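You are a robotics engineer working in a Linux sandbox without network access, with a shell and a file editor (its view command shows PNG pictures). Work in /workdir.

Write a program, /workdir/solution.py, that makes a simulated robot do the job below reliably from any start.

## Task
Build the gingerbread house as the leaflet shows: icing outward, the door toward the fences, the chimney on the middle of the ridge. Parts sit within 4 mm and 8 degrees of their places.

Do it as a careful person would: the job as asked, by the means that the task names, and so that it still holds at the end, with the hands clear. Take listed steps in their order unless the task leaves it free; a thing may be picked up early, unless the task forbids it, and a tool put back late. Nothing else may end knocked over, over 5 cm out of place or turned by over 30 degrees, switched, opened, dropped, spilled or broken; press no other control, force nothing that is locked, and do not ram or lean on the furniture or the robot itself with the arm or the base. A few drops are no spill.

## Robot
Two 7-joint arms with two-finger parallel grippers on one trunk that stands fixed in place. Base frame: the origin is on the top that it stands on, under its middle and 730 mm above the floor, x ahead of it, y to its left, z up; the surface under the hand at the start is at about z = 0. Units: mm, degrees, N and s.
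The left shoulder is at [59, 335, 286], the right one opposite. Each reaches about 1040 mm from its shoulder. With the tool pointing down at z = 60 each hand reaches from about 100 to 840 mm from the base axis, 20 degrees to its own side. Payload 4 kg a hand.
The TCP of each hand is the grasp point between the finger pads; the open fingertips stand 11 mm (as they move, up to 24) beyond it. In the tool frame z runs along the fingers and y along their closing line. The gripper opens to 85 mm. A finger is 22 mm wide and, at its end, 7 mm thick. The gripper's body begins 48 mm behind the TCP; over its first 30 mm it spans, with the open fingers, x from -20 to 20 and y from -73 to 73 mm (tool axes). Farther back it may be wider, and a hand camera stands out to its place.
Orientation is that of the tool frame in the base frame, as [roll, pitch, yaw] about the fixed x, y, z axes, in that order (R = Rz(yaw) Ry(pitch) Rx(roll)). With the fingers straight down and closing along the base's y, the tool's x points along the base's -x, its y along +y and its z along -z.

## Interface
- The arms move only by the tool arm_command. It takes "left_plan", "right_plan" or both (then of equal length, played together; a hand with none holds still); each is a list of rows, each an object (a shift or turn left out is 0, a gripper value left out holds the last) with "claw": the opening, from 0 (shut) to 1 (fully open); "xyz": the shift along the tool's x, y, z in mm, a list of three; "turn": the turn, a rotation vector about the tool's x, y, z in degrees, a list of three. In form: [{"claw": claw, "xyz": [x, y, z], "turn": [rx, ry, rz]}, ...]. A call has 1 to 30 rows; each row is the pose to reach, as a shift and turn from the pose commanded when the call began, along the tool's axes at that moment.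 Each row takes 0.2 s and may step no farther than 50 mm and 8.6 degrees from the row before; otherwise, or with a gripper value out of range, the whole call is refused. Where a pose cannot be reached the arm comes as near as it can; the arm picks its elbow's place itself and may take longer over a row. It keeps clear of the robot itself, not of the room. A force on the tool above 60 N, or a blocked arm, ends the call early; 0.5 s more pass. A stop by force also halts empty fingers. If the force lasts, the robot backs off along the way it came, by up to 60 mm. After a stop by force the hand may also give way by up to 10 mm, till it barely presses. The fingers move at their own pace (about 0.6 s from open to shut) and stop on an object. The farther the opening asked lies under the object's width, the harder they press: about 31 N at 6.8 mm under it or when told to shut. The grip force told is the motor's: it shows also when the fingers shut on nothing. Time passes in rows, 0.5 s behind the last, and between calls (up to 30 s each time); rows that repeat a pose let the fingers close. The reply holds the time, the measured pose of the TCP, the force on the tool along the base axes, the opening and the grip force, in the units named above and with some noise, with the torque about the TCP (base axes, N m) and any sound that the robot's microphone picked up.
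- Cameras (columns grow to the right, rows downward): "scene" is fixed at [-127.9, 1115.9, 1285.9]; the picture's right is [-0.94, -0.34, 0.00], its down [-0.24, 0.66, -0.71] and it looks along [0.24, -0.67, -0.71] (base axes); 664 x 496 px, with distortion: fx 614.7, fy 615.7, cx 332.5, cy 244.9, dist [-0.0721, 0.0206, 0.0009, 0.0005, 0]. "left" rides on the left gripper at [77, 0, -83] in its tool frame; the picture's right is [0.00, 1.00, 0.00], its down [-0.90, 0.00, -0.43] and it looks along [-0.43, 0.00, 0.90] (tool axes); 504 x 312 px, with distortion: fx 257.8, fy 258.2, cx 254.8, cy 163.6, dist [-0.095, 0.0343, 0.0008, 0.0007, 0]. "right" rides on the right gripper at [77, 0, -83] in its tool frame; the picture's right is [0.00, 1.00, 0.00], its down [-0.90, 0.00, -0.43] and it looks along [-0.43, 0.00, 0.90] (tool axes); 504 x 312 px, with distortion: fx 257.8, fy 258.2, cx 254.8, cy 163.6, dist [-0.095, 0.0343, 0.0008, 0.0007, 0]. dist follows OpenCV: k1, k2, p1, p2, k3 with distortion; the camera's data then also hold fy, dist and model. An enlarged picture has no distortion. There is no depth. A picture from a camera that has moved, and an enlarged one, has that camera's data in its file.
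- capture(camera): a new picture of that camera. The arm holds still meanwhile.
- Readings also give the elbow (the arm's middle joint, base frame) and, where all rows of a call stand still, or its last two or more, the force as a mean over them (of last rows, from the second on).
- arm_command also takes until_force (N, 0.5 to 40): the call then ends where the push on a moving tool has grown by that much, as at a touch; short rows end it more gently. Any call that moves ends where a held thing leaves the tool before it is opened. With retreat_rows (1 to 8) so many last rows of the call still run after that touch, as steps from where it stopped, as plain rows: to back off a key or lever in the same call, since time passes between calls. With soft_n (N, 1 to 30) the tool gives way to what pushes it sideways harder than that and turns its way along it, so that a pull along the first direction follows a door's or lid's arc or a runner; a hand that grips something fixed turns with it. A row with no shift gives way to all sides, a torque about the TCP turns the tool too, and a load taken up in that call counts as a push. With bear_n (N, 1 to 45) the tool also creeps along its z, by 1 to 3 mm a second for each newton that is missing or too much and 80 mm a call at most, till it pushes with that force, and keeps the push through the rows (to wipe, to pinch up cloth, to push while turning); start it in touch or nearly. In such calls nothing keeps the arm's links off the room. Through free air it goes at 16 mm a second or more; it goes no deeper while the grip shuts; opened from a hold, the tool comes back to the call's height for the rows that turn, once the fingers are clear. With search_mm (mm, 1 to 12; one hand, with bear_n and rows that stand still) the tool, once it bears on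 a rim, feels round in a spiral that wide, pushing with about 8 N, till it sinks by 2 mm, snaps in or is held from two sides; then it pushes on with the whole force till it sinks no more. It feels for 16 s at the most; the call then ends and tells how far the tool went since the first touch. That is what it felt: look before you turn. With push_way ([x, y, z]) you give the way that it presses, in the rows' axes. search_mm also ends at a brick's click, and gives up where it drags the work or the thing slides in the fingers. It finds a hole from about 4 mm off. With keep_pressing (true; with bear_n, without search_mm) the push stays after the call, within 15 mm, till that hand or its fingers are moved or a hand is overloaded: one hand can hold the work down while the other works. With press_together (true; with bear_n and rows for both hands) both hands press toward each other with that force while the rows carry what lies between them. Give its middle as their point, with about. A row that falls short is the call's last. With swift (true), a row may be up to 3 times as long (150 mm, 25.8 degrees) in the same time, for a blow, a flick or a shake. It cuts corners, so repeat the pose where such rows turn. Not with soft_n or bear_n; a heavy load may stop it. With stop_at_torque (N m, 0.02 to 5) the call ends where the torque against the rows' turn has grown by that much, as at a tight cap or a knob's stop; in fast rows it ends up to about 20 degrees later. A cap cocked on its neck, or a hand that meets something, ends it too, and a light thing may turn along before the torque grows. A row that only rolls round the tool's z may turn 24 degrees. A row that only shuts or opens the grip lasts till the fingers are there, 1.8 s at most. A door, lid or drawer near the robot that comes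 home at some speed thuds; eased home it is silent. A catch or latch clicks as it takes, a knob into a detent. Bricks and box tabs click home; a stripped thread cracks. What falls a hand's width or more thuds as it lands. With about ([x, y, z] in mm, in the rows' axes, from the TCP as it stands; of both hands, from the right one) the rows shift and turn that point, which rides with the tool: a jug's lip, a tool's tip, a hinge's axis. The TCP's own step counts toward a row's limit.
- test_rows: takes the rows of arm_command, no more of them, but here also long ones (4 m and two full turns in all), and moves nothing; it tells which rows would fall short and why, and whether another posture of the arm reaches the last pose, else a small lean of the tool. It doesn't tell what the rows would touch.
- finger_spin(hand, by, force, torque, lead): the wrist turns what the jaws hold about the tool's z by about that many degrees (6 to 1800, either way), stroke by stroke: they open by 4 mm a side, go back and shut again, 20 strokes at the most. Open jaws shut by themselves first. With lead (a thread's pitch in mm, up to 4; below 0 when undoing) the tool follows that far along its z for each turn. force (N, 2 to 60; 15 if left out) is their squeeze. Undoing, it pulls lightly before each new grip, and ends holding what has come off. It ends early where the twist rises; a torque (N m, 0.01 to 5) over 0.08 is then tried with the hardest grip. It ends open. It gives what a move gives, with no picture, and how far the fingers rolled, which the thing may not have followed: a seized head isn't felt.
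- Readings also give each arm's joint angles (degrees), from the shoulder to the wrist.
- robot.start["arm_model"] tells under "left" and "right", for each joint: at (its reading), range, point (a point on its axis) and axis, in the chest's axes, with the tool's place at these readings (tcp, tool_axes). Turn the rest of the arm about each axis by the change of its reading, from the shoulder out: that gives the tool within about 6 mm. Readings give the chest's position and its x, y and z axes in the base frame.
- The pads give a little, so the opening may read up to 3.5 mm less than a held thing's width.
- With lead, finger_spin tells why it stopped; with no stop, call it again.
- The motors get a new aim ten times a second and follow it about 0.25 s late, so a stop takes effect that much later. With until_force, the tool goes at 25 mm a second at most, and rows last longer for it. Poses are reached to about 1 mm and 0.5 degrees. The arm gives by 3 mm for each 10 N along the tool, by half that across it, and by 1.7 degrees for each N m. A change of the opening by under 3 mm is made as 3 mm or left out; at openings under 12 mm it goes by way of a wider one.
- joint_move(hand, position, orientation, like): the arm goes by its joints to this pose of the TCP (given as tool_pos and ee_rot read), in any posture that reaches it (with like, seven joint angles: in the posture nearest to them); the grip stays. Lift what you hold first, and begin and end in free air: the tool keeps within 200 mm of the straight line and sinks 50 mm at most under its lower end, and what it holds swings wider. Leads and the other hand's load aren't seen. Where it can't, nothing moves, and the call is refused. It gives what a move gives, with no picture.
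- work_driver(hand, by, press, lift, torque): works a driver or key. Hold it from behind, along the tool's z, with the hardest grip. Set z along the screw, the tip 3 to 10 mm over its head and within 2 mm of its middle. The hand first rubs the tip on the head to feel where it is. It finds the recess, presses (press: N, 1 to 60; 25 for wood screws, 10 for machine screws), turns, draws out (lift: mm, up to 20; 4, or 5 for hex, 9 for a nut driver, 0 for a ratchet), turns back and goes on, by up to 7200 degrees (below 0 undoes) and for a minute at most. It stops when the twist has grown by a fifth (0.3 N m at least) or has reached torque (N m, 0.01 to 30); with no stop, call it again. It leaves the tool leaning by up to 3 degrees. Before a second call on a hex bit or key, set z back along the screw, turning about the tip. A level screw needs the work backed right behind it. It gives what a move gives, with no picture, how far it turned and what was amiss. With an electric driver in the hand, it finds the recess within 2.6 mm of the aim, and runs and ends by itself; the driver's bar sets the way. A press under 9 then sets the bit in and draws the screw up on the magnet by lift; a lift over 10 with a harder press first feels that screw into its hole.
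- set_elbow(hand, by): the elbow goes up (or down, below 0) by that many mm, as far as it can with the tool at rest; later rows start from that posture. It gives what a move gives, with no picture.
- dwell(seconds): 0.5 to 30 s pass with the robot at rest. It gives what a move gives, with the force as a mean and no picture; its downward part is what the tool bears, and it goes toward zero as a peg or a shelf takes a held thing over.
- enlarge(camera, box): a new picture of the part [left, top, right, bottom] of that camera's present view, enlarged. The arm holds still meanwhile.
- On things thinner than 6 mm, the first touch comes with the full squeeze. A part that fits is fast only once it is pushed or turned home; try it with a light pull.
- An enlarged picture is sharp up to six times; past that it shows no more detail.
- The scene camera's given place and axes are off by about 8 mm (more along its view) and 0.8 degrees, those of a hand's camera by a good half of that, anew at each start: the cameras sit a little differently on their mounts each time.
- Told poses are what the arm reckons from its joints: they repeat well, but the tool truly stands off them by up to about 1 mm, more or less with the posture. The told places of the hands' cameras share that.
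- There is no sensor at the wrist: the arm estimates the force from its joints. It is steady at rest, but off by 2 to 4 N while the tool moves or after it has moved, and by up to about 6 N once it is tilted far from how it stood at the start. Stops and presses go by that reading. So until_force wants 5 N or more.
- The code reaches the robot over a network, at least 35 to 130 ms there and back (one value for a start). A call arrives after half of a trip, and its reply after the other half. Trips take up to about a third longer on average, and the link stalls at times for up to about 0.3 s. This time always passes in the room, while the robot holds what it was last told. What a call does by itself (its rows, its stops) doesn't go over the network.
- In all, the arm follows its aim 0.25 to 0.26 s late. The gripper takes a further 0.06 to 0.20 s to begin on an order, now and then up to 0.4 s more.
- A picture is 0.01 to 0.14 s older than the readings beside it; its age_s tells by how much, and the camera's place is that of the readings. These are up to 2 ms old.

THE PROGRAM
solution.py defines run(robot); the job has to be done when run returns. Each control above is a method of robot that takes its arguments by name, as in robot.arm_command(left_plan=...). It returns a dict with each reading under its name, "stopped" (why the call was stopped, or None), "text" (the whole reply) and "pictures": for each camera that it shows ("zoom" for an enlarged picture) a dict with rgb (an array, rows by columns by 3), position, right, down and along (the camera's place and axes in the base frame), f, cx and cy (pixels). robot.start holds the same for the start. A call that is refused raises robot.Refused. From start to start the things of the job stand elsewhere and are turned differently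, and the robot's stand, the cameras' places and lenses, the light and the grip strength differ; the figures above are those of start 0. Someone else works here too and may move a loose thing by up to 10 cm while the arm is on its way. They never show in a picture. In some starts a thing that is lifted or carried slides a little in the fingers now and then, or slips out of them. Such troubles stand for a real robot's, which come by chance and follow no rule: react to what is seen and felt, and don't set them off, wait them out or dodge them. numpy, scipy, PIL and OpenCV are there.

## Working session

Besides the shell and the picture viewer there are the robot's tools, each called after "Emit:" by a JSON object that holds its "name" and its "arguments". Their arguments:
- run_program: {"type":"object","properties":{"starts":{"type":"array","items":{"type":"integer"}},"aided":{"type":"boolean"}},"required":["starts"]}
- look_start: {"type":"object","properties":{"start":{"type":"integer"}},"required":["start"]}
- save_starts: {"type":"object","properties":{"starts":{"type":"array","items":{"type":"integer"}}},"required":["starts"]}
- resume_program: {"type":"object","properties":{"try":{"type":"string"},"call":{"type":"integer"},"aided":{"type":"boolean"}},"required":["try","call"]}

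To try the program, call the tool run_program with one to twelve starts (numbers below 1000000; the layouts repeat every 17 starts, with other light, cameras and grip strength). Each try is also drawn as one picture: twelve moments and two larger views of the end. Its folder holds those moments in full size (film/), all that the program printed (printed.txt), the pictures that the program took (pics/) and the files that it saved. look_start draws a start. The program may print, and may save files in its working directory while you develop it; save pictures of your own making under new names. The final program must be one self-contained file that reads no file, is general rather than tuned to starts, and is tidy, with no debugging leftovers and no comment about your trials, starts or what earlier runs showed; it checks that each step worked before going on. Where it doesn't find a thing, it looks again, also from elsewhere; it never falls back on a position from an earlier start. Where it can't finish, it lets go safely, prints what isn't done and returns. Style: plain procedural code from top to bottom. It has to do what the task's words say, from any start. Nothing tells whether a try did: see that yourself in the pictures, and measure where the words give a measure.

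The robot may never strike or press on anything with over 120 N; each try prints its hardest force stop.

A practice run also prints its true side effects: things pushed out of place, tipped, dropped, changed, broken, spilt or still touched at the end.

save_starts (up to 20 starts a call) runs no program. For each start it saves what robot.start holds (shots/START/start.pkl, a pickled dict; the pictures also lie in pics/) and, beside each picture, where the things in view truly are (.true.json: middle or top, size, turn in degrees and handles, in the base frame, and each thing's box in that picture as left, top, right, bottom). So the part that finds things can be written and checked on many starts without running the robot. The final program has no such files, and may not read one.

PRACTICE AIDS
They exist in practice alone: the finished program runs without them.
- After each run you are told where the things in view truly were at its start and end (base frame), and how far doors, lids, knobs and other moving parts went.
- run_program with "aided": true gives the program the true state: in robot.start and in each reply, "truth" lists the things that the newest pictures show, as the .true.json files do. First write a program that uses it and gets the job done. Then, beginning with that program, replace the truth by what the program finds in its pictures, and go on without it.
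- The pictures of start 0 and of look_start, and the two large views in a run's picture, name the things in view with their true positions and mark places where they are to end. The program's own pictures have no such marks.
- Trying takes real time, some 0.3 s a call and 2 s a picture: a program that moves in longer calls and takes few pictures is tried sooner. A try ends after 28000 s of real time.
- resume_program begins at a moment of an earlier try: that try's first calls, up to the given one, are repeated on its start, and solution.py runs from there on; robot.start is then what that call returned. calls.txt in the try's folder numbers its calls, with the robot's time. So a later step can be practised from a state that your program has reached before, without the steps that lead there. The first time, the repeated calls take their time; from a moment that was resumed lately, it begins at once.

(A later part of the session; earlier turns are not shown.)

```bash
cd /workdir; cat dev/d_arm.py dev/e_move.py
```

```text
# ---------------------------------------------------------------- the arms

UPPER, FORE, HAND = 421., 314., 310.
LIMITS = np.array([[-165, -40, -165, 15, -165, -110, -164], [165, 100, 165, 140, 165, 110, 164]])
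PARKS = [(0, -10, 0, 85, 0, 75), (0, -15, 0, 75, 0, 40)]


def shoulder(hand):
    return np.array([60., 330. * SIDE[hand], 286.])


def tool(hand):
    T = shift(*S['reading'][hand + '_tool_pos'])
    T[:3, :3] = Rotation.from_euler('xyz', S['reading'][hand + '_ee_rot'], degrees=True).as_matrix()
    return T


def joints_for(hand, T):
    """Joint angles that reach a pose with the elbow up, or None."""
    m = SIDE[hand]
    w = T[:3, 3] - HAND * T[:3, 2] - shoulder(hand)
    d = np.linalg.norm(w)
    if not 200 < d < UPPER + FORE:
        return None
    swing = np.degrees(np.arctan2(w[1], w[0]))
    lift = np.degrees(np.arccos(w[2] / d) - np.arccos((UPPER ** 2 + d * d - FORE ** 2) / (2 * UPPER * d)))
    bend = np.degrees(np.arccos((d * d - UPPER ** 2 - FORE ** 2) / (2 * UPPER * FORE)))
    W = (turn(z=swing) @ turn(y=lift + bend))[:3, :3].T @ T[:3, :3] * [-1, -1, 1]
    a, b, c = np.degrees([np.arctan2(W[1, 2], W[0, 2]), np.arccos(np.clip(W[2, 2], -1, 1)), np.arctan2(W[2, 1], -W[2, 0])])
    if abs(a) > 110:
        a, b, c = a - 180 * np.sign(a), -b, c - 180 * np.sign(c)
    q = np.array([-m * swing, lift, 0, bend, m * a, b, m * c])
    return q if np.all((q > LIMITS[0]) & (q < LIMITS[1])) and abs(b) > 10 else None


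def pose_of(hand, q):
    """The tool's pose and the elbow's place for given joint angles."""
    m = SIDE[hand]
    elbow = shift(*shoulder(hand)) @ turn(z=-m * q[0]) @ turn(y=q[1]) @ shift(z=UPPER)
    wrist = elbow @ turn(z=m * q[2]) @ turn(y=q[3]) @ shift(z=FORE)
    return wrist @ turn(z=m * q[4]) @ turn(y=q[5]) @ turn(z=m * q[6] + 180) @ shift(z=HAND), elbow[:3, 3]


def fingertip(opening):
    return 24 - 13 * (opening / 85) ** 2.2


def hand_balls(opening):
    """Balls (x, y, z, radius) that fill the gripper, in its own frame."""
    tip, h = fingertip(opening), opening / 2
    finger = [(x, h + 3.7, tip - z, 3.7) for x in (-7.5, 0, 7.5) for z in (3.7, 10, 17, 24, 31, 38)]
    finger += [(x, h + 9, tip - z, 5) for x in (-5, 5) for z in (28, 38)]
    finger += [(0, h + 11, tip - 53, 13), (0, 30 + .6 * h, tip - 70, 14), (0, 46 + .28 * h, tip - 92, 15),
               (0, 8 + .45 * h, -55, 15), (0, 16, -76, 22)]
    body = [(0, 0, -115, 42), (0, 0, -160, 46), (0, 0, -205, 48), (0, 0, -255, 48), (0, 0, -HAND, 55),
            (81, 0, -106, 22), (55, 0, -122, 18), (-45, 0, -107, 20)]
    return np.array(finger + [(x, -y, z, r) for x, y, z, r in finger] + body)


def moved_balls(T, balls):
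    return np.c_[put(T, balls[:, :3]), balls[:, 3]]


def rod(a, b, radius, n):
    return np.c_[np.linspace(a, b, n), np.full(n, radius)]


def link_balls(hand, T, elbow):
    return np.vstack([rod(shoulder(hand), elbow, 58, 9)[3:], rod(elbow, put(T, [0, 0, -HAND]), 52, 7)[1:-1]])


def arm_balls(hand):
    T, r = tool(hand), S['reading']
    return np.vstack([moved_balls(T, hand_balls(r[hand + '_opening'])), link_balls(hand, T, np.array(r[hand + '_elbow']))])


STAND = np.vstack([rod(shoulder(hand) * [1, 1, 0], shoulder(hand) * [1, 1, .55], 48, 9) for hand in SIDE]
                  + [rod(shoulder(hand) * [1, 1, .7], shoulder(hand), 60, 3) for hand in SIDE]
                  + [rod([60, -10, 20], [60, -10, 100], 62, 3), rod([30, -10, 140], [-130, -10, 950], 45, 16)])



# ---------------------------------------------------------------- room to move

def standing(but=None):
    """The solids of the base, the racks and the pieces whose places are known."""
    return S['fixed'] + [s for p in S['pieces'] if p['T'] is not None and p is not but for s in solids_of(p['kind'], p['T'])]


def room_gap(balls):
    """How far balls stay from the table, the board and the bounds of the work space around the base."""
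    x, y, _ = put(inv(S['base']), balls[:, :3]).T
    z = balls[:, 2]
    board = np.max([np.abs(x - 25) - 150, np.abs(y) - 400, z - BOARD], 0)
    sides = np.minimum(np.interp(x, [-60, 0, 180], [610, 530, 485]) - y, y + 620)
    leaflet = np.maximum((160 + .72 * z - x) / 1.232, np.maximum(z - 330, np.abs(y - 70) - 250))
    behind = np.maximum(205 - x, z - 120)
    return np.min([z - 130 * S['unseen'], board, sides, leaflet, behind, 430 - x], 0) - balls[:, 3]


def ball_gap(balls, others):
    return (cdist(balls[:, :3], others[:, :3]) - others[:, 3]).min(1) - balls[:, 3]


def solid_gap(balls, solids):
    gap = np.full(len(balls), 50.)
    for s, T in solids:
        p = (balls[:, :3] - T[:3, 3]) @ T[:3, :3]
        near = np.flatnonzero(np.maximum(s['box'][0] - p, p - s['box'][1]).max(1) - balls[:, 3] < gap)
        if len(near):
            gap[near] = np.minimum(gap[near], slab_gap(s, p[near]) - balls[near, 3])
    return gap


def arm_at(hand, q, riding):
    T, elbow = pose_of(hand, q)
    return np.vstack([moved_balls(T, riding), link_balls(hand, T, elbow)])


def gaps(hand, postures, riding, solids, robot=STAND):
    """The least room that an arm has in each posture, with balls riding on its tool."""
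    balls = np.vstack([arm_at(hand, q, riding) for q in postures])
    gap = np.min([room_gap(balls), solid_gap(balls, solids), ball_gap(balls, robot)], 0)
    return gap.reshape(len(postures), -1).min(1)


def postures_along(hand, poses):
    """Postures along the straight lines through some poses, or None where the arm cannot follow them."""
    postures = [joints_for(hand, poses[0])]
    for A, B in zip(poses, poses[1:]):
        d = apart(A, B)
        postures += [joints_for(hand, A @ step_of(d * s)) for s in np.linspace(0, 1, int(np.abs(d).max() / 12) + 2)[1:]]
    if all(q is not None for q in postures) and np.abs(np.diff(postures, axis=0)).max(initial=0) < 25:
        return postures


def room_along(hand, poses, riding, solids, robot=STAND):
    postures = postures_along(hand, poses)
    return gaps(hand, postures, riding, solids, robot).min() if postures else -99.


def stand_off(hand, T, way, riding, solids):
    """The nearest pose along a way from T in which the arm has room all round, or None."""
    for distance in range(24, 190, 12):
        q = joints_for(hand, along_way(T, way, distance))
        if q is None:
            return None
        if gaps(hand, [q], riding, solids)[0] > 18:
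            return along_way(T, way, distance)


def loaded(opening, kind, in_hand):
    return np.vstack([hand_balls(opening), moved_balls(in_hand, MODELS[kind]['skin'])])


def riding_on(hand):
    piece, opening = S['held'].get(hand), S['reading'][hand + '_opening']
    return loaded(opening, piece['kind'], piece['in hand']) if piece else hand_balls(opening)


def rest_of_robot(hand):
    """Balls for the stand, the other arm with its load, and the room which that arm is about to need."""
    other = OTHER[hand]
    return np.vstack([STAND, arm_balls(other), moved_balls(tool(other), riding_on(other)), *S['claimed'][other]])


def route(hand, T):
    """Postures that lead to a pose with room to spare, rising no higher than needed, or None."""
    start, end = np.array(S['reading'][hand + '_joint angles']), joints_for(hand, T)
    if end is None:
        return None
    scene = riding_on(hand), standing(S['held'].get(hand)), rest_of_robot(hand)
    first, last = gaps(hand, [start, end], *scene)
    if last < 2:
        return None
    detours = np.random.default_rng(1).normal(0, [20, 12, 0, 15, 30, 25, 30], (40, 7))
    for height, detour in [(h, None) for h in (0, *range(120, 540, 40))] + list(zip(cycle((240, 320, 400)), detours)):
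        stops = [joints_for(hand, shift(z=height - P[2, 3]) @ P) if P[2, 3] < height - 15 else q
                 for P, q in ((tool(hand), start), (T, end))]
        if any(q is None for q in stops):
            continue
        if detour is not None:
            stops.insert(1, np.clip(np.mean(stops, 0) + detour, *LIMITS))
        stops = [start, *(q for q in stops if q is not start and q is not end), end]
        path = np.vstack([np.linspace(a, b, int(np.abs(b - a).max() / 2.5) + 2) for a, b in zip(stops, stops[1:])])
        need = np.minimum(*(min(gap / 2, gap - 3) + np.abs(path - q).max(1) / 2 for gap, q in ((first, start), (last, end))))
        if all((gaps(hand, path[i::4], *scene) > np.minimum(need[i::4], 25)).all() for i in range(min(4, len(path)))):
            return [q for a, b in zip(stops, stops[1:]) for q in np.linspace(a, b, int(np.abs(b - a).max() / 100) + 2)[1:]]


# ---------------------------------------------------------------- moving

def act(control, **arguments):
    """Calls a control, takes in the readings, and sees that nothing has left the fingers. Tells why it stopped."""
    try:
        reading = S['reading'] = getattr(S['robot'], control)(**arguments)
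    except S['robot'].Refused as refusal:
        raise Hitch(str(refusal))
    hand = arguments.get('hand', 'left' if 'left_plan' in arguments else 'right')
    piece = S['held'].get(hand)
    if piece:
        piece['T'] = tool(hand) @ piece['in hand']
        if 'left the tool' in (reading['stopped'] or '') or reading[hand + '_opening'] < S['jaws'][hand] + 1.5:
            del S['held'][hand]
            piece['last seen'], piece['T'], S['aim'][hand] = piece['T'], None, tool(hand)
            raise Hitch('it slipped out of the fingers')
    return reading['stopped']


def jaws(hand, opening):
    if S['jaws'][hand] != min(opening, 85):
        S['jaws'][hand] = min(opening, 85)
        act('arm_command', **{hand + '_plan': [{'claw': S['jaws'][hand] / 85}] * 2})


def glide(hand, T, pace=12., feel=False):
    """Goes straight to a pose, in rows of `pace` mm; with feel it stops at a touch. Tells whether it got there."""
    start = S['aim'][hand]
    d = apart(start, T)
    length = np.linalg.norm(d[:3])
    n = min(int(max(length / pace, np.linalg.norm(d[3:]) / 4)) + 1, 30)
    rows = [{'xyz': list(d[:3] * s), 'turn': list(d[3:] * s)} for s in np.linspace(0, 1, n + 1)[1:]]
    stopped = act('arm_command', **{hand + '_plan': rows}, **({'until_force': 7} if feel else {}))
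    if not stopped:
        S['aim'][hand] = T
    elif "on the row's line" in stopped and length > 1:
        S['aim'][hand] = between(start, T, np.clip(apart(start, tool(hand))[:3] @ d[:3] / length ** 2, 0, 1))
    else:
        S['aim'][hand] = tool(hand)
    return not stopped


def follow(hand, stops):
    for q in stops:
        T = pose_of(hand, q)[0]
        stopped = act('joint_move', hand=hand, position=list(T[:3, 3]), like=list(q),
                      orientation=list(Rotation.from_matrix(T[:3, :3]).as_euler('xyz', degrees=True)))
        S['aim'][hand] = T
        if stopped or np.abs(apart(T, tool(hand))).max() > 5:
            S['aim'][hand] = tool(hand)
            raise Hitch('the arm was stopped on its way')


def park(hand, posture=PARKS[0]):
    """Takes a hand up and out of the other one's way, the other one first where that is in its way."""
    S['claimed'][OTHER[hand]] = []
    for mover in (hand, OTHER[hand], hand):
        T = pose_of(mover, [*posture, np.clip(S['reading'][mover + '_joint angles'][6], -150, 150)])[0]
        stops = [] if np.abs(apart(T, tool(mover))).max() < 15 else route(mover, T)
        if stops is not None:
            follow(mover, stops)
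            if mover == hand:
                return
    raise Hitch('no way to clear the %s hand' % hand)


def travel(hand, T):
    stops = route(hand, T)
    for posture in PARKS:
        if not stops and OTHER[hand] not in S['held']:
            park(OTHER[hand], posture)
            stops = route(hand, T)
    if not stops:
        raise Hitch('no free way for the %s hand' % hand)
    follow(hand, stops)


def claim(hand, poses, riding):
    """Keeps the other arm out of the room that this one needs at these poses."""
    room = np.vstack([arm_at(hand, joints_for(hand, T), riding) for T in poses])
    for posture in PARKS:
        if ball_gap(room, arm_balls(OTHER[hand])).min() < 30:
            park(OTHER[hand], posture)
    S['claimed'][hand] = [room]
```

```bash
cd /workdir; cat dev/f_find.py
```

```text
# ---------------------------------------------------------------- looking

def robot_balls():
    return np.vstack([STAND, *map(arm_balls, SIDE)])


def eye_of(hand, T):
    return T @ S['eye'][hand] @ step_of(S['mount'][hand])


def snap(hand, point=None, radius=0.):
    """A view from a hand's camera: the whole picture, or what lies within radius of a point, enlarged."""
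    if point is not None:
        lens, p = S['robot'].start['pictures'][hand], put(inv(eye_of(hand, tool(hand))), point)
        slant, size = p[:2] / max(p[2], 20), np.array(lens['rgb'].shape[1::-1])
        bend = np.polyval([lens['dist'][1], lens['dist'][0], 1], min(slant @ slant, 1.5))
        half = np.minimum(max(radius * lens['f'] / max(p[2], 20), 42), size / 2)
        mid = np.clip(slant * bend * lens['f'] + [lens['cx'], lens['cy']], half, size - half)
        if half[0] < size[0] * .4:
            box = np.r_[mid - half, mid + half].round().astype(int).tolist()
            return make_view(S['robot'].enlarge(camera=hand, box=box)['pictures']['zoom'], hand, robot_balls())
    return make_view(S['robot'].capture(camera=hand)['pictures'][hand], hand, robot_balls())


def go_look(hand, point, merit, reaches=(260, 330), rolls=range(0, 360, 45)):
    """Takes a hand's camera to the free place around a point that has the most merit for the least travel."""
    now, mount, options = np.array(S['reading'][hand + '_joint angles']), turn(x=-12) @ inv(S['eye'][hand]), []
    for reach, rise, around in product(reaches, (25, 40, 55, 70, 84), range(0, 360, 20)):
        sight = shift(*point) @ turn(z=around) @ turn(y=90 + rise) @ shift(z=-reach)
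        poses = [sight @ turn(z=roll) @ mount for roll in rolls]
        poses = [(T, q) for T in poses for q in [joints_for(hand, T)] if q is not None]
        if poses:
            worth = merit(sight[:3, 3])
            options += [(np.abs(q - now).max() / 250 - worth, T, q) for T, q in poses]
    scene = riding_on(hand), standing(), rest_of_robot(hand)
    free = (T for _, T, q in sorted(options, key=lambda o: o[0]) if gaps(hand, [q], *scene)[0] > 30)
    for T in islice(free, 25):
        stops = route(hand, T)
        if stops:
            return follow(hand, stops)
    raise Hitch('no free place to look from')


def look_along(hand, point, around, rise, reach, rolls=range(0, 360, 45)):
    """Looks at a point as nearly as can be in the given direction."""
    way = (turn(z=around) @ turn(y=90 + rise))[:3, 2]
    go_look(hand, point, lambda eye: -angle(point - eye, way) / 10, [reach], rolls)


def insight(kind, T, eye, solids, balls):
    """How much a view from eye would tell about each of a piece's shifts and turns."""
    m = MODELS[kind]
    E, local, across = (a[::2] for a in facing_edges(kind, put(inv(T), eye)))
    lifted = local + np.where(E[:, 12:13] == OUTLINE, across * .8, E[:, 6:9] * .5)
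    seen = ~hidden(put(T, lifted), {'camera': shift(*eye), 'balls': balls}, solids_of(kind, T) + solids)
    J = np.c_[across, np.cross(local - m['mid'], across) / m['radius']][seen]
    return J.T @ J * min(1, 250 / np.linalg.norm(eye - T[:3, 3]))


def look_at(hand, kind, T, solids, eyes=(), balls=None):
    """Goes where a piece shows best, given the places that it is already seen from."""
    balls = np.vstack([STAND, arm_balls(OTHER[hand])]) if balls is None else balls
    solids = [(s, at) for s, at in solids if np.linalg.norm(at[:3, 3] - T[:3, 3]) < 260]
    known = np.eye(6) + sum(insight(kind, T, eye, solids, balls) for eye in eyes)
    go_look(hand, middle(kind, T), lambda eye: np.linalg.slogdet(known + insight(kind, T, eye, solids, balls))[1] / 4)


def middle(kind, T):
    return put(T, MODELS[kind]['mid'])


def close_up(hand, kind, T):
    return snap(hand, middle(kind, T), MODELS[kind]['radius'] + 30)


def anchored(view, solids):
    """Corrects a view's camera so that the base shows just where it is taken to be."""
    seen = fit('base', S['base'], [view], solids[1:], (1.2, 1.2, 1.2, .2, .2, .2), (4, 2.5, 1.5), view['camera'])[0]
    view['camera'] = S['base'] @ inv(seen) @ view['camera']
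    return view


def best_fit(kind, starts, views, solids, slack, about=None):
    """Fits from one start after another until a fit is good. Gives the best pose and how sure it is, from 0 to 1."""
    best = starts[0], 0.
    for T in starts:
        T, share, count = fit(kind, T, views, solids, slack, about=about)
        sure = share * soft(count, 5, 25) * soft(looks_right(kind, T, views, solids), 0, .5)
        if sure > best[1] + .03:
            best = T, sure
        if best[1] > .75:
            break
    return best


# ---------------------------------------------------------------- finding

def find_base():
    """Finds the base in the first pictures, or else from higher up and farther out."""
    views = [make_view(S['robot'].start['pictures'][hand], hand, robot_balls()) for hand in SIDE]
    for move in (shift(-90, 0, 80), shift(-50, 0, 80), shift(x=180), None):
        for _, T in sweep('base', resting('base', np.eye(4), BOARD, range(0, 360, 4)), views, [], (150, 600, -225, 225), 4):
            fits = [fit('base', T, [v], [], (15, 15, 10, 1, 1, 5), (14, 8, 5, 3, 2, 1.5)) for v in views]
            T, share, count = max(fits, key=lambda f: f[1] * min(f[2], 200))
            if share > .8 and count > 100:
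                return shift(*T[:2, 3], BOARD + 22) @ turn(z=np.degrees(np.arctan2(T[1, 0], T[0, 0])))
        if move is not None:
            for hand in SIDE:
                glide(hand, move @ S['aim'][hand], 30)
            views = [snap(hand) for hand in SIDE]
    raise Hitch('the base is nowhere to be seen')


def calibrate_camera(hand):
    """Looks at the base from several sides. Gives the base as this hand sees it."""
    views = []
    for sides in (((0, 55), (60, 84), (100, 55), (180, 70), (260, 70)), ((220, 55), (140, 70), (40, 55))):
        for around, rise in sides:
            look_along(hand, S['base'][:3, 3], around * SIDE[hand], rise, 300, [90])
            views.append(snap(hand))
        white_balance(hand, views, S['base'])
        base, share = calibrate(hand, views, S['base'])
        if share > .6:
            return base
    raise Hitch('the %s camera does not show the base well enough' % hand)


def survey(hand, turned=0):
    """Views of a hand's half of the work space."""
    side, views = SIDE[hand], []
    for spots, around, rise in (([(-90, 190), (-90, 350)], 180, 84), ([(75, 265)], 15, 55)):
        points = [put(S['base'], [x, y * side, -10]) for x, y in spots]
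        look_along(hand, np.mean(points, 0), (around + turned) * side, rise, 340)
        views += [snap(hand)] + [snap(hand, p, 130) for p in points]
    return views


def rack_under(kind, T):
    s = block(oblong(-10, 10, -FOOT[kind] - 7, FOOT[kind] + 7), 0, 14, WHITE, 0)
    return [(s, T @ s['at'])]


def laid_out(kind):
    """The poses in which a piece may be waiting."""
    if kind == 'roof':
        return resting(kind, np.eye(4), BOARD - 4, range(0, 180, 5))
    if kind == 'chimney':
        return resting(kind, np.eye(4), BOARD, range(0, 180, 15)) + resting(kind, turn(x=90), 2, range(0, 360, 10))
    return resting(kind, np.eye(4), BOARD, [apart(np.eye(4), S['base'])[5]])


def likely(kind, rests, views, region, count):
    """The likeliest poses of a piece in some views, each with a rating, the best first."""
    solids, found = standing(), []
    for score, T in sweep(kind, rests, views, solids, region, count + 4):
        racked = kind in FOOT and T[2, 2] > .99
        near = solids + (rack_under(kind, T) if racked else [])
        T, share, _ = fit(kind, T, views, near, (8, 8, .5, .5, .5, 3) if racked else (8, 8, 6, 8, 8, 8))
        found.append((10 * score * share * looks_right(kind, T, views, near), T))
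    return sorted(found, key=lambda f: -f[0])


def work_space():
    x, y = S['base'][:2, 3]
    return x - 250, x + 175, y - 450, y + 450


def take_stock(views):
    """Gives each piece the pose that the views suggest; of two alike, the one on its own side."""
    for kind in ('roof', 'wall', 'door gable', 'window gable', 'fir', 'lamp', 'fence', 'chimney'):
        pieces = [p for p in S['pieces'] if p['kind'] == kind]
        found = [T for rating, T in likely(kind, laid_out(kind), views, work_space(), len(pieces)) if rating > .5]
        for piece, T in zip(pieces, sorted(found[:len(pieces)], key=lambda T: -T[1, 3])):
            piece['T'] = T
            S['fixed'] += rack_under(kind, T) if kind in FOOT else []


def nearer_hand(point):
    return 'left' if point[1] > 0 else 'right'


def confirm(piece, T):
    """Looks closely whether a piece is at a pose. If so, sets its pose and gives the views."""
    kind, solids, views = piece['kind'], standing(piece), []
    hand = nearer_hand(middle(kind, T))
    park(OTHER[hand])
    jaws(hand, 85)
    for _ in range(1 if kind in FOOT and T[2, 2] > .99 else 2):
        look_at(hand, kind, T, solids, [v['camera'][:3, 3] for v in views])
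        views.append(close_up(hand, kind, T))
        starts = [shift(*d) @ T for d in ((0, 0, 0), (6, 0, 0), (-6, 0, 0), (0, 6, 0), (0, -6, 0))]
        T, sure = best_fit(kind, starts, views, solids, (6, 6, 4, 6, 6, 6))
        if sure < .4:
            return None
    piece['T'] = T
    return views


def locate(piece):
    """Makes sure where a piece is, and searches for it if it is not there. Gives close views of it."""
    kind = piece['kind']
    views = piece['T'] is not None and confirm(piece, piece['T'])
    if views:
        return views
    if piece['T'] is not None:
        piece['last seen'], piece['T'] = piece['T'], None
    first = nearer_hand(piece['last seen'][:3, 3])
    for hand, turned in ((first, 0), (OTHER[first], 0), (first, 70), (OTHER[first], 70)):
        park(OTHER[hand])
        jaws(hand, 85)
        for rating, T in likely(kind, laid_out(kind), survey(hand, turned), work_space(), 1)[:3]:
            views = rating > .15 and confirm(piece, T)
            if views:
                return views
    raise Hitch('it is nowhere to be seen')
```

```bash
cd /workdir; cat dev/g_build.py
```

```text
# ---------------------------------------------------------------- grips and ways

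def grips(point, yaws, leans, depth, width, cost=0.):
    """Grips from a piece's top whose fingertips end `depth` beyond a point; at yaw 0 they close along its y."""
    return [dict(pose=shift(*point) @ turn(z=yaw) @ turn(y=180 + lean) @ shift(z=depth - fingertip(width)),
                 width=width, cost=cost + abs(lean) / 20) for yaw in yaws for lean in leans]


FACES, ENDS, ROUND = (90, 270), (0, 180), range(0, 360, 30)
SLIGHT, STEEP = (0, 15, -15, 30, -30), (0, 20, -20, 45, -45, 60, -60, 75, -75, 90, -90)
GABLE = grips((0, 0, 103), FACES, SLIGHT, 19, 7)
GRIPS = {
    'door gable': GABLE,
    'window gable': GABLE,
    'wall': grips((0, 0, 52), FACES, SLIGHT, 19, 7),
    'roof': grips((0, 0, 16), ROUND, [0], 6.5, 21) + grips((0, 0, 17), ROUND, [20, -20], 3.5, 21, 4),
    'chimney': grips((0, 0, 31), FACES, STEEP, 10, 28) + grips((0, 0, 31), ENDS, STEEP, 10, 34, .5),
    'fir': grips((0, 0, 60), FACES, SLIGHT, 19, 7),
    'lamp': grips((0, 0, 67.5), ROUND, STEEP, 14, 17),
    'fence': (grips((0, 0, 32), FACES, SLIGHT, 12, 7) + grips((0, 0, 30), ENDS, SLIGHT, 10, 70, 1.5)),
}

# The last poses on the way into place, as shifts and turns from it. A wall goes down between the gables at a slant.
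SLOT = [(0, 0, 18, 0, 0, 0), (0, 0, .3, 0, 0, 0)]
WAYS = {'wall': [(0, 0, 20, 0, 0, 25), *SLOT], 'roof': [(-2.5, 0, 4, 0, 0, 0), (-.5, 0, .5, 0, 0, 0)],
        'chimney': [(0, 0, 7, 0, 0, 0), (0, 0, .7, 0, 0, 0)]}


def taking(hand, piece, grip):
    """The room for taking a piece with a grip, and the tool's poses before, at and after that."""
    at, solids, wide = piece['T'] @ grip['pose'], standing(piece), hand_balls(min(grip['width'] + 16, 85))
    up = piece['T'][:3, 2] if piece['T'][2, 2] > .9 and piece['kind'] in FOOT else UP
    before = stand_off(hand, at, -at[:3, 2], wide, standing())
    after = stand_off(hand, at, up, loaded(grip['width'], piece['kind'], inv(grip['pose'])), solids)
    if before is None or after is None:
        return -99., None
    room = min(room_along(hand, [before, at], wide, solids), room_along(hand, [at, after], hand_balls(grip['width']), solids))
    return room, [before, at, after]


def setting(hand, piece, goal, same, in_hand, width):
    """The room for setting a held piece down at a goal, its poses on the way there, and the tool's pose afterwards."""
    kind, solids, wide = piece['kind'], standing(piece), hand_balls(min(width + 12, 85))
    steps = [goal @ step_of(d) @ same for d in WAYS.get(kind, SLOT)]
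    poses = [T @ inv(in_hand) for T in steps]
    hover = stand_off(hand, poses[0], goal[:3, 2], loaded(width, kind, in_hand), solids)
    away = stand_off(hand, poses[-1], -poses[-1][:3, 2], wide, solids + solids_of(kind, steps[-1]))
    if hover is None or away is None:
        return -99., None, None
    room = min(room_along(hand, [hover, *poses], hand_balls(width), solids), room_along(hand, [poses[-1], away], wide, solids))
    return room, [hover @ in_hand, *steps], away


def roomiest(options, room_of):
    """Of options that begin with a cost, the one with the most room (8 mm are enough) less its cost."""
    best, score = None, -np.inf
    for option in sorted(options, key=lambda o: o[0]):
        if 8 - option[0] <= score:
            break
        room = room_of(*option[1:])
        if room > .5 and min(room, 8) - option[0] > score:
            best, score = option[1:], min(room, 8) - option[0]
    return best


def goal_of(piece):
    return S['base'] @ piece['goal']


def choose_grip(piece):
    """The hand and grip that take a piece from where it is to its place, or None."""
    options = []
    for hand, grip in product(SIDE, GRIPS[piece['kind']]):
        q = joints_for(hand, piece['T'] @ grip['pose'])
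        for same in MODELS[piece['kind']]['same'] if q is not None else []:
            r = joints_for(hand, goal_of(piece) @ same @ grip['pose'])
            if r is not None:
                stretch = max(q[1], r[1], 30) / 20 + (hand != nearer_hand(piece['T'][:3, 3]))
                options.append((grip['cost'] + np.abs(q - r).max() / 150 + stretch, hand, grip, same))

    def room_of(hand, grip, same):
        room = taking(hand, piece, grip)[0]
        return room if room < .5 else min(room, setting(hand, piece, goal_of(piece), same, inv(grip['pose']), grip['width'])[0])

    best = roomiest(options, room_of)
    return best and best[:2]


# ---------------------------------------------------------------- handling

def squeeze(hand, width):
    """Grips a plate firmly and anything thicker gently. Tells whether the fingers met what they should."""
    jaws(hand, 0 if width < 10 else width - 4)
    while S['reading'][hand + '_grasp_force'] < 11 and S['jaws'][hand] > max(width - 11, 3):
        jaws(hand, S['jaws'][hand] - 3)
    return max(width - 7, S['jaws'][hand] + 2) < S['reading'][hand + '_opening'] < width + 4


def let_go(hand, width):
    S['held'].pop(hand, None)
    for more in (0, 3, 6, 12):
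        jaws(hand, width + more)


def still_there(hand, piece, views):
    """Sees from where the hand is that a piece has not been moved, and refines its pose."""
    kind, T, solids = piece['kind'], piece['T'], standing(piece)
    view = close_up(hand, kind, T)
    seen, share, count = fit(kind, T, [view], solids, (2, 2, 2, 2, 2, 2), (4, 2.5, 1.5))
    if count > 15 and (share < .3 or np.linalg.norm(middle(kind, seen) - middle(kind, T)) > 5):
        return False
    views.append(view)
    piece['T'] = fit(kind, T, views, solids, (3, 3, 3, 3, 3, 3), (2.5, 1.5, 1.5))[0]
    return True


def pick(piece):
    """Finds a piece, takes it and lifts it clear. Gives the hand that holds it."""
    views = locate(piece)
    choice = choose_grip(piece)
    if not choice:
        raise Hitch('there is no room to take it')
    hand, grip = choice
    before, at, after = taking(hand, piece, grip)[1]
    jaws(hand, grip['width'] + 16)
    claim(hand, [before, at, after], riding_on(hand))
    travel(hand, before)
    if not still_there(hand, piece, views):
        raise Hitch('it has been moved')
    lift, at = after[:3, 3] - at[:3, 3], piece['T'] @ grip['pose']
    before = at @ shift(z=apart(at, before)[2])
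    glide(hand, before)
    if not (glide(hand, at, 4, True) and still_there(hand, piece, views) and squeeze(hand, grip['width'])):
        jaws(hand, grip['width'] + 16)
        glide(hand, before)
        raise Hitch('the fingers missed it')
    piece.update({'in hand': inv(tool(hand)) @ piece['T'], 'width': grip['width'], 'taken from': piece['T']})
    S['held'][hand] = piece
    glide(hand, shift(*lift) @ at, 6)
    return hand


def watch(piece):
    """Views of a piece from both hands, tied to the base."""
    return [anchored(close_up(hand, piece['kind'], piece['T']), standing()) for hand in SIDE]


def measure_held(hand, piece):
    """Measures how a piece sits in the fingers; it may have slid or swung in them."""
    T = tool(hand)
    slips = [(0, 0)] + [(slide, swing) for swing in (0, 9, -9, 20, -20, 35, -35) for slide in (0, 8, 16) if slide or swing]
    starts = [shift(z=-slide) @ T @ turn(y=swing) @ piece['in hand'] for slide, swing in slips]
    seen, sure = best_fit(piece['kind'], starts, watch(piece), standing(piece), (4, 1.5, 5, 2, 8, 2), T)
    if sure < .35:
        raise Hitch('it cannot be made out in the fingers')
    piece['T'], piece['in hand'] = seen, inv(T) @ seen


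def line_up(hand, piece, target, slack, upright):
    """Brings a held piece to a pose, by sight. Tells whether it is there within slack (across, along, degrees)."""
    for again in (1, 1, 1.5):
        if upright and np.linalg.norm(apart(target, piece['T'])[3:]) > .45:
            free = glide(hand, target @ inv(piece['in hand']), 4, True)
        else:
            T = S['aim'][hand].copy()
            T[:3, 3] = tool(hand)[:3, 3] + target[:3, 3] - piece['T'][:3, 3]
            free = glide(hand, T, 4 if upright else 2, True)
        measure_held(hand, piece)
        d = apart(target, piece['T'])
        if (np.array([np.linalg.norm(d[:2]), abs(d[2]), np.linalg.norm(d[3:])]) < np.multiply(slack, again)).all():
            return True
        if not free:
            break
    return False


def plan_setting(hand, piece, goal):
    now, options = np.array(S['reading'][hand + '_joint angles']), []
    for same in MODELS[piece['kind']]['same']:
        q = joints_for(hand, goal @ same @ inv(piece['in hand']))
        options += [(np.abs(q - now).max() / 150, same)] if q is not None else []
    best = roomiest(options, lambda same: setting(hand, piece, goal, same, piece['in hand'], piece['width'])[0])
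    if not best:
        raise Hitch('there is no room to set it down')
    return setting(hand, piece, goal, *best, piece['in hand'], piece['width'])[1:]


def place(hand, piece):
    """Carries a piece to its place and sets it in, while the other hand's camera watches."""
    steps, away = plan_setting(hand, piece, goal_of(piece))
    poses = [T @ inv(piece['in hand']) for T in steps]
    claim(hand, [*poses, away], riding_on(hand))
    travel(hand, poses[0])
    jaws(OTHER[hand], 85)
    hiding = np.vstack([STAND, arm_at(hand, joints_for(hand, poses[-2]), hand_balls(piece['width']))])
    look_at(OTHER[hand], piece['kind'], steps[-2], standing(piece), [eye_of(hand, poses[-2])[:3, 3]], hiding)
    measure_held(hand, piece)
    steps, away = plan_setting(hand, piece, goal_of(piece))
    slacks = [(1.5, 3, 2)] * (len(steps) - 2) + [(.7, 1.2, .8), (1.8, 1.5, 2.2)]
    reached, i = [S['aim'][hand]], 0
    for _ in range(len(steps) + 8):
        if line_up(hand, piece, steps[i], slacks[i], i < len(steps) - 1):
            reached, i = reached[:i] + [S['aim'][hand]], i + 1
            if i == len(steps):
                break
        else:
            i = max(i - 1, 0)
            glide(hand, reached[i], 4)
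            measure_held(hand, piece)
    else:
        for T in reached[i::-1]:
            glide(hand, T, 4)
        raise Hitch('it does not go in')
    let_go(hand, piece['width'])
    glide(hand, S['aim'][hand] @ shift(z=apart(S['aim'][hand], away)[2]), 6)


def off_place(piece):
    """How far a piece is from its place, in mm and degrees."""
    kind, goal = piece['kind'], goal_of(piece)
    turned = min(np.linalg.norm(apart(goal @ same, piece['T'])[3:]) for same in MODELS[kind]['same'])
    return (np.linalg.norm(middle(kind, goal) - middle(kind, piece['T'])),
            angle(goal[:3, 2], piece['T'][:3, 2]) if kind == 'lamp' else turned)


def sits_right(piece, views):
    """Measures a piece that has been set down, which may have tipped since."""
    starts = [piece['T'] @ turn(x, y) for x, y in ((0, 0), (0, 10), (0, -10), (10, 0), (-10, 0))]
    piece['T'], sure = best_fit(piece['kind'], starts, views, standing(piece), (3, 3, 3, 8, 8, 4))
    distance, turned = off_place(piece)
    return sure > .35 and distance < 3 and turned < 4


# ---------------------------------------------------------------- the job

def make_pieces():
    """The pieces in the leaflet's order, with their places on the base."""
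    sides = (('left', 1), ('right', -1))
    rows = [('door gable', 'door gable', shift(-15.3, 0, -14)),
            ('window gable', 'window gable', shift(85.3, 0, -14) @ turn(z=180))]
    rows += [(name + ' wall', 'wall', shift(35, 56.5 * s, -14) @ turn(z=-90 * s)) for name, s in sides]
    rows += [(name + ' roof', 'roof', shift(35, 35.6 * s, 84) @ turn(x=-40 * s) @ turn(z=90 * s)) for name, s in sides]
    rows += [('chimney', 'chimney', shift(35, 0, 112.5))]
    rows += [(name + ' fir', 'fir', shift(-50, 98 * s, -14)) for name, s in sides]
    rows += [('lamp', 'lamp', shift(-53, 40, -14))]
    rows += [(name + ' fence', 'fence', shift(-87, 55 * s, -14)) for name, s in sides]
    return [{'name': name, 'kind': kind, 'goal': goal, 'T': None, 'last seen': goal, 'done': False} for name, kind, goal in rows]


def begin(robot):
    S.clear()
    S.update(robot=robot, reading=robot.start, pieces=make_pieces(), fixed=[], held={})
    S['aim'] = {hand: tool(hand) for hand in SIDE}
    S['jaws'] = {hand: 85 for hand in SIDE}
    S['claimed'] = {hand: [] for hand in SIDE}
    S['mount'] = {hand: np.zeros(6) for hand in SIDE}
    S['balance'] = {hand: np.ones(3, np.float32) for hand in SIDE}
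    S['eye'] = {hand: inv(tool(hand)) @ make_view(robot.start['pictures'][hand], hand, STAND)['told'] for hand in SIDE}


def get_bearings():
    S['base'] = find_base()
    S['fixed'] = solids_of('base', S['base'])
    S['unseen'] = True
    bases, views = [], []
    for hand in ('right', 'left'):
        park(OTHER[hand])
        bases.append(calibrate_camera(hand))
        views += survey(hand)
    S['base'] = between(*bases, .5)
    S['fixed'] = solids_of('base', S['base'])
    S['unseen'] = False
    take_stock(views)


def fit_in(piece):
    for _ in range(4):
        try:
            hand = next((hand for hand in S['held']), None) or pick(piece)
            place(hand, piece)
            piece['done'] = sits_right(piece, watch(piece))
        except Hitch as hitch:
            print('%s: %s' % (piece['name'], hitch))
        S['claimed'] = {hand: [] for hand in SIDE}
        if piece['done']:
            return


def run(robot):
    begin(robot)
    try:
        get_bearings()
        for piece in S['pieces']:
            fit_in(piece)
            if not piece['done']:
                break
        for hand in SIDE:
            park(hand)
    except Hitch as hitch:
        print(hitch)
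    undone = [p['name'] for p in S['pieces'] if not p['done']]
    print('Not done: ' + ', '.join(undone) if undone else 'The house is built.')
```

```bash
cd /workdir; cat dev/z_log.py dev/t.py dev/show.py dev/mock.py; ls runs runs/012
```

```text
# ================================================================ development logging
import pickle as _pk, time as _tm, traceback as _tb
np.set_printoptions(precision=1, suppress=True, linewidth=200)
_L = {'f': None, 'truth': [], 'views': [], 'n': 0}
_NAME = {'wall': 'gingerbread wall', 'fir': 'gingerbread fir', 'fence': 'gingerbread fence', 'roof': 'gingerbread roof',
         'chimney': 'gingerbread chimney', 'lamp': 'candy lamp', 'base': 'slotted base'}
def _log(*a):
    if _L['f'] is None: _L['f'] = open('log.txt', 'w'); _L['t0'] = _tm.time(); _L['d'] = open('dump.pkl', 'wb')
    print('%4.0f' % S['reading']['t'], *a, file=_L['f'], flush=True)
def _dump(tag, **k):
    if _L['f'] is None: _log('')
    _pk.dump(dict(tag=tag, t=S['reading']['t'], **k), _L['d']); _L['d'].flush()
def _state():
    return {k: v for k, v in S.items() if k not in ('robot', 'reading')}
def _true(kind, T):
    c = [t for t in _L['truth'] if t['name'] == _NAME.get(kind, kind)]
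    if not c or T is None: return ''
    t = min(c, key=lambda t: np.linalg.norm(middle(kind, T) - t['centre']))
    return 'true %s yaw %.0f tilt %.0f err %s' % ([int(x) for x in t['centre']], t['yaw'], t['tilt'], middle(kind, T) - t['centre'])
def _pose(kind, T):
    return '%s %s' % (middle(kind, T), Rotation.from_matrix(T[:3, :3]).as_euler('xyz', degrees=True))
class _Robot:
    def __init__(s, r): s.r, s.start, s.Refused = r, r.start, r.Refused
    def __getattr__(s, name):
        def call(**k):
            try: out = getattr(s.r, name)(**k)
            except s.r.Refused as e:
                _log('REFUSED', name, str(e)[:200]); raise
            _L['n'] += 1
            if out.get('truth'): _L['truth'] = out['truth']
            extra = [l for l in out.get('text', '').split('\n') if l.startswith(('heard', 'hardest', 'stopped'))]
            extra = [l for l in extra if not l.startswith('hardest') or l != _L.get('hard')]
            for l in extra:
                if l.startswith('hardest'): _L['hard'] = l
            if extra: _log('  #%d' % _L['n'], name, [l[:110] for l in extra])
            return out
        return call
def _wrap(name):
    def deco(f):
        old = globals()[name]
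        globals()[name] = lambda *a, **k: f(old, *a, **k)
    return deco
@_wrap('make_view')
def _(old, picture, hand, balls):
    v = old(picture, hand, balls); v['id'] = len(_L['views']); _L['views'].append(0)
    _dump('view', id=v['id'], hand=hand, balls=balls.astype(np.float32), pic={**picture, 'rgb': cv2.imencode('.png', picture['rgb'])[1]}, truth=_L['truth'])
    return v
@_wrap('best_fit')
def _(old, kind, starts, views, solids, slack, about=None):
    T, sure = old(kind, starts, views, solids, slack, about)
    _dump('fit', kind=kind, starts=starts, views=[(v['id'], v['camera']) for v in views], slack=slack, about=about, T=T, sure=sure, state=_state())
    _L['fit'] = 'v%s sure %.2f moved %s' % ([v['id'] for v in views], sure, apart(starts[0], T))
    return T, sure
@_wrap('calibrate')
def _(old, hand, views, base):
    b, share = old(hand, views, base); _log('calibrate', hand, '%.2f' % share, S['mount'][hand], apart(np.eye(4), b), _true('base', b)); return b, share
@_wrap('take_stock')
def _(old, views):
    _dump('stock', views=[(v['id'], v['camera']) for v in views], state=_state())
    old(views)
    for p in S['pieces']: _log('stock', p['name'], p['T'] is not None and _pose(p['kind'], p['T']))
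@_wrap('likely')
def _(old, kind, rests, views, region, count):
    _dump('likely', kind=kind, views=[(v['id'], v['camera']) for v in views], state=_state())
    out = old(kind, rests, views, region, count); _log('  likely', kind, ['%.2f %s' % (r, middle(kind, T).round().astype(int)) for r, T in out[:4]]); return out
@_wrap('confirm')
def _(old, piece, T):
    out = old(piece, T); _log('  confirm', bool(out), _L.get('fit'), _true(piece['kind'], piece['T'] if out else T)); return out
@_wrap('choose_grip')
def _(old, piece):
    r = old(piece)
    if r: Z = piece['T'] @ r[1]['pose']; _log('  grip', r[0], 'w', r[1]['width'], 'lean %.0f yaw %.0f' % (angle(r[1]['pose'][:3, 2], -UP), np.degrees(np.arctan2(Z[1, 0], Z[0, 0]))))
    return r
@_wrap('still_there')
def _(old, hand, piece, views):
    T = piece['T']; out = old(hand, piece, views); _log('  still', out, 'v%d' % (len(_L['views']) - 1), apart(T, piece['T']), _true(piece['kind'], piece['T'])); return out
@_wrap('squeeze')
def _(old, hand, width):
    out = old(hand, width); _log('  squeeze', out, S['jaws'][hand], S['reading'][hand + '_opening'], S['reading'][hand + '_grasp_force']); return out
@_wrap('measure_held')
def _(old, hand, piece):
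    try: old(hand, piece)
    finally: _log('    held', _L.get('fit'), '| goal', apart(goal_of(piece) @ min(MODELS[piece['kind']]['same'], key=lambda s: np.linalg.norm(apart(goal_of(piece) @ s, piece['T'])[3:])), piece['T']), _true(piece['kind'], piece['T']))
@_wrap('line_up')
def _(old, hand, piece, target, slack, upright):
    out = old(hand, piece, target, slack, upright); _log('  lined', out, apart(target, piece['T'])); return out
@_wrap('sits_right')
def _(old, piece, views):
    out = old(piece, views); _log('  sits', piece['name'], out, np.array(off_place(piece)), _L.get('fit'), _true(piece['kind'], piece['T'])); return out
@_wrap('fit_in')
def _(old, piece):
    _log('==', piece['name'], 'call', _L['n'], 'real %.0f' % (_tm.time() - _L['t0'])); _dump('piece', name=piece['name'], call=_L['n'], state=_state()); return old(piece)
_init = Hitch.__init__
def _hitch(self, *a): _log('  HITCH', *a); _init(self, *a)
Hitch.__init__ = _hitch
@_wrap('run')
def _(old, robot):
    try: old(_Robot(robot))
    except Exception:
        _log('CRASH', _tb.format_exc()); raise
    _log('END', [p['name'] for p in S['pieces'] if not p['done']], 'real %.0f' % (_tm.time() - _L['t0']))
import sys, pickle, time
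src=''.join(open('/workdir/dev/'+f).read() for f in ('a_head.py','b_model.py','c_see.py','d_arm.py','e_move.py','f_find.py','g_build.py'))
exec(compile(src,'sol','exec'))
np.set_printoptions(precision=2,suppress=True,linewidth=180)
def reset():
    S['mount']={h:np.zeros(6) for h in SIDE}; S['balance']={h:np.ones(3,np.float32) for h in SIDE}
def views_of(s):
    V=pickle.load(open(f'/workdir/runs/008_start{s}/views.pkl','rb')); out=[]
    for x in V:
        S['reading']=x['reading']; v=make_view(x['pic'],x['hand'],np.vstack([arm_balls(h) for h in SIDE]+[STAND])); v['tag']=x['tag']; v['truth']=x['truth']; v['zoom']='dist' not in x['pic']; out.append(v)
    return out
KIND={'door gable':'door gable','window gable':'window gable','gingerbread wall':'wall','gingerbread fir':'fir','gingerbread fence':'fence','gingerbread roof':'roof','gingerbread chimney':'chimney','candy lamp':'lamp','slotted base':'base'}
def true_parts(views):
    out={}
    for v in views:
        for t in v['truth']:
            k=KIND.get(t['name'])
            if k: out[(k,tuple(t['centre']))]=t
    res=[]
    for (k,c),t in out.items():
        if k=='base': T=shift(c[0],c[1],34)
        elif k in('roof','chimney'): T=shift(*c)@turn(z=t['yaw'])@(turn(z=90) if k=='chimney' else np.eye(4))@shift(*-MODELS[k]['mid'])
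        else: T=shift(c[0]+(2 if k=='door gable' else 0),c[1],12)
        res.append((k,T,t))
    return res
def draw(view,items,solids=[],crop=None,found=True):
    im=view['image'][...,::-1].copy(); pts=[]
    z=1
    for kind,T in items:
        rows=match(kind,T,view,solids,1.5)
        if not len(rows): continue
        px=project(view['K'],view['camera'],put(T,rows[:,:3]))[0]; e=misses(rows,T,view['K'],view['camera']); pts.append(np.c_[px,e,rows[:,7]])
    if not pts: return im if not crop else np.zeros((crop,crop,3),np.uint8)
    pts=np.vstack(pts); o=np.zeros(2)
    if crop:
        c=(pts[:,:2].max(0)+pts[:,:2].min(0))/2; h=np.ptp(pts[:,:2],axis=0).max()/2*1.15+10; z=crop/2/h; o=c-h
        im=cv2.warpAffine(im,np.array([[z,0,-o[0]*z],[0,z,-o[1]*z]]),(crop,crop),flags=cv2.INTER_CUBIC)
    for u,w,e,s in pts:
        col=(255,0,255) if s<.1 else (0,255,0) if abs(e)<.5 else (255,255,0) if e>0 else (255,0,0)
        cv2.circle(im,(int((u-o[0])*z*16),int((w-o[1])*z*16)),20,col,-1,cv2.LINE_AA,4)
    return im
def sheet(ims,cols,name='/tmp/m.png'):
    ims=list(ims)+[ims[0]*0]*(-len(ims)%cols)
    cv2.imwrite(name,np.vstack([np.hstack(ims[i:i+cols]) for i in range(0,len(ims),cols)]))
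def prepared(s):
    reset(); V=views_of(s); P=true_parts(V); B=[T for k,T,t in P if k=='base'][0]
    for h in SIDE:
        vs=[v for v in V if v['hand']==h and v['tag'] in('over','cal')]
        white_balance(h,vs,B)
        b,sh=calibrate(h,vs,B)
        for v in V:
            if v['hand']==h: v['camera']=v['told']@step_of(S['mount'][h])
    return V,P,B
def rack(k,T):
    w={'door gable':60,'window gable':60,'wall':45,'fence':35,'fir':9,'lamp':5}[k]
    s=block(oblong(-10,10,-w-7,w+7),0,14,WHITE,0); return (s,T@s['at'])
def all_solids(P,skip=None):
    return [x for kk,TT,t in P if TT is not skip for x in solids_of(kk,TT)]+[rack(kk,TT) for kk,TT,t in P if kk not in('base','roof','chimney')]
def why(hand,q,riding,solids,robot):
    b=arm_at(hand,q,riding); G=[room_gap(b),solid_gap(b,solids),ball_gap(b,robot)]
    return ' '.join('%s %.0f(#%d/%d at %s)'%(n,g.min(),g.argmin(),len(riding),b[g.argmin(),:3].round().astype(int).tolist()) for n,g in zip(('room','solid','robot'),G) if g.min()<28)
def why_route(hand,T):
    start,end=np.array(S['reading'][hand+'_joint angles']),joints_for(hand,T)
    scene=riding_on(hand),standing(S['held'].get(hand)),rest_of_robot(hand)
    print('route',hand,start.round(),end.round(),tool(hand)[:3,3],T[:3,3]); print(' first',why(hand,start,*scene),'| last',why(hand,end,*scene))
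    first,last=gaps(hand,[start,end],*scene)
    for height in [0,*range(120,540,80)]:
        raised=[joints_for(hand,shift(z=height-P[2,3])@P) for P in (tool(hand),T) if P[2,3]<height-15]
        if any(q is None for q in raised): print('  ',height,'no ik'); continue
        stops=[start,*raised,end]
        path=np.vstack([np.linspace(a,b,int(np.abs(b-a).max()/2.5)+2) for a,b in zip(stops,stops[1:])])
        need=np.minimum(np.minimum(first+.6*np.abs(path-start).max(1),last+.6*np.abs(path-end).max(1))-4,25)
        g=gaps(hand,path,*scene)-need; i=g.argmin(); print('  ',height,'%d/%d need %.0f'%(i,len(path),need[i]),why(hand,path[i],*scene))
def load(run):
    D=[]
    with open(f'/workdir/runs/{run}/dump.pkl','rb') as f:
        while True:
            try: D.append(pickle.load(f))
            except Exception: break
    return D
def get_views(D,pairs):
    raw={d['id']:d for d in D if d['tag']=='view'}; out=[]
    for i,cam in pairs:
        d=raw[i]; v=make_view({**d['pic'],'rgb':cv2.imdecode(d['pic']['rgb'],1)},d['hand'],d['balls'].astype(float)); v['id']=i; v['truth']=d['truth']
        if cam is not None: v['camera']=cam
        out.append(v)
    return out
def fit_of(D,vid):
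    d=[d for d in D if d['tag']=='fit' and vid in [i for i,_ in d['views']]][-1]
    S.update(d['state']); V=get_views(D,d['views'])
    ps=[p for p in S['pieces'] if p['kind']==d['kind'] and p['T'] is not None]
    piece=min(ps,key=lambda p:np.linalg.norm(p['T'][:3,3]-d['starts'][0][:3,3])) if ps else None
    if piece and np.linalg.norm(piece['T'][:3,3]-d['starts'][0][:3,3])>30: piece=None
    return d,V,standing(piece)
def show(run,vids,size=480,cols=4,base=False):
    D=load(run); ims=[]
    for vid in vids:
        d,V,sol=fit_of(D,vid)
        for v in V:
            im=draw(v,[(d['kind'],d['T'])],sol,size); cv2.putText(im,'%d %s'%(v['id'],v['hand']),(3,14),0,.5,(0,255,0),1); ims.append(im)
    sheet(ims,cols)
exec(open('/workdir/dev/t.py').read())
show(sys.argv[1],[int(a) for a in sys.argv[2:]],size=380)
# kinematic dry run of the planner on the saved layouts (no pictures)
exec(open('/workdir/dev/t.py').read())
import json, glob
class Mock:
    class Refused(Exception): pass
    def __init__(m,s):
        m.start=pickle.load(open(f'/workdir/shots/{s}/start.pkl','rb')); m.r=dict(m.start); m.t=0; m.n=0
    def set(m,hand,T,q):
        m.r=dict(m.r); m.r[hand+'_tool_pos']=list(T[:3,3]); m.r[hand+'_ee_rot']=list(Rotation.from_matrix(T[:3,:3]).as_euler('xyz',degrees=True))
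        m.r[hand+'_joint angles']=list(q); m.r[hand+'_elbow']=list(pose_of(hand,q)[1]); m.r['stopped']=None; m.n+=1
        return m.r
    def joint_move(m,hand,position,orientation,like):
        m.t+=.7+np.abs(np.array(like)-m.r[hand+'_joint angles']).max()/19.5
        return m.set(hand,pose_of(hand,like)[0],like)
    def arm_command(m,until_force=None,**k):
        (name,rows),=k.items(); hand=name[:-5]; m.t+=.5+.2*len(rows)
        if 'claw' in rows[0]:
            m.r=dict(m.r); w=rows[0]['claw']*85; c=getattr(m,'width',None)
            m.r[hand+'_opening']=max(w,c-1) if c and hand==m.hand else w; m.r[hand+'_grasp_force']=20; return m.r
        T=tool(hand)@shift(*rows[-1]['xyz'])@turn(*rows[-1]['turn']); q=joints_for(hand,T)
        assert q is not None
        return m.set(hand,T,q)
def truth_of(s):
    out={}
    for f in glob.glob(f'/workdir/shots/{s}/pics/*.true.json'):
        for t in json.load(open(f))['things']:
            if t['name'] in KIND: out[(KIND[t['name']],tuple(t['centre']))]=t
    return out
def layout(s):
    tr=truth_of(s); c=[c for k,c in tr if k=='base'][0]; B=shift(c[0],c[1],34); S['base']=B; S['fixed']=solids_of('base',B); S['unseen']=False
    rel={'door gable':(140,270),'window gable':(140,-270),'left wall':(80,260),'right wall':(80,-260),'left fir':(25,320),'right fir':(25,-320),'left fence':(25,210),'right fence':(25,-210),'lamp':(-65,-355)}
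    for p in S['pieces']:
        k=p['kind']
        if p['name'] in rel: p['T']=B@shift(*rel[p['name']],-22); S['fixed']+=rack_under(k,p['T'])
        else:
            ts=sorted([t for (kk,c),t in tr.items() if kk==k],key=lambda t:-t['centre'][1])
            if not ts or len(ts)<2 and k=='roof': print('missing',k); ts=ts+[dict(centre=[220,-280 if k=='roof' else 346,25],yaw=0,tilt=0)]
            t=ts[p['name']=='right roof']
            R=turn(z=t['yaw']+(90 if k=='chimney' else 0))
            if k=='chimney' and t['tilt']>60: R=R@turn(x=90)
            p['T']=shift(*t['centre'])@R@shift(*-MODELS[k]['mid'])
def close_up(hand,kind,T): return {'camera':eye_of(hand,tool(hand))}
def snap(hand,*a): return None
def best_fit(kind,starts,*a,**k): return starts[0],1.
def still_there(*a): return True
def anchored(v,s): return v
_sq=squeeze
def squeeze(hand,width):
    S['robot'].width,S['robot'].hand=width,hand; return _sq(hand,width)
_lg=let_go
def let_go(hand,width):
    S['robot'].width=None; _lg(hand,width)
_cg=choose_grip
def choose_grip(piece):
    r=_cg(piece)
    if r:
        hand,g=r; Z=(piece['T']@g['pose']); S['line']+=' %s %s w%d lean%.0f yaw%.0f room%.0f'%(piece['name'],hand[0],g['width'],angle(g['pose'][:3,2],-UP),np.degrees(np.arctan2(Z[1,0],Z[0,0])),taking(hand,piece,g)[0])
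    return r
_ps=plan_setting
def plan_setting(hand,piece,goal):
    st,aw=_ps(hand,piece,goal); same=inv(goal@step_of(WAYS.get(piece['kind'],SLOT)[-1]))@st[-1]
    if not S['line'].endswith(';'): S['line']+='/%.0f;'%setting(hand,piece,goal,same,piece['in hand'],piece['width'])[0]
    return st,aw
_tv=travel
def travel(hand,T):
    try: _tv(hand,T)
    except Hitch:
        why_route(hand,T); raise SystemExit
if __name__=='__main__':
  for s in map(int,sys.argv[1:]):
    r=Mock(s); begin(r); layout(s); t0=time.time(); S['line']=''
    S['unseen']=True
    for hand in ('right','left'):
        park(OTHER[hand])
        for around,rise in ((0, 55), (60, 84), (100, 55), (180, 70), (260, 70)):
            look_along(hand,S['base'][:3,3],around*SIDE[hand],rise,300,[90])
        survey(hand)
    S['unseen']=False
    t1=r.t
    for p in S['pieces']: fit_in(p)
    print('==',s,'sim %.0f+%.0f s, %d moves, cpu %.0f s'%(t1,r.t-t1,r.n,time.time()-t0),[p['name'] for p in S['pieces'] if not p['done']]); print(S['line'])
runs:
002_start1
003_start0
004_start0
005_start0
006_start1
006_start3
006_start4
006_start6
006_start7
006_start8
007_start3
008_start0
008_start1
008_start10
008_start11
008_start12
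008_start16
008_start2
008_start5
009_start11
010_start11
011_start11
012_start1
012_start10
012_start11
012_start4ls: cannot access 'runs/012': No such file or directory
```

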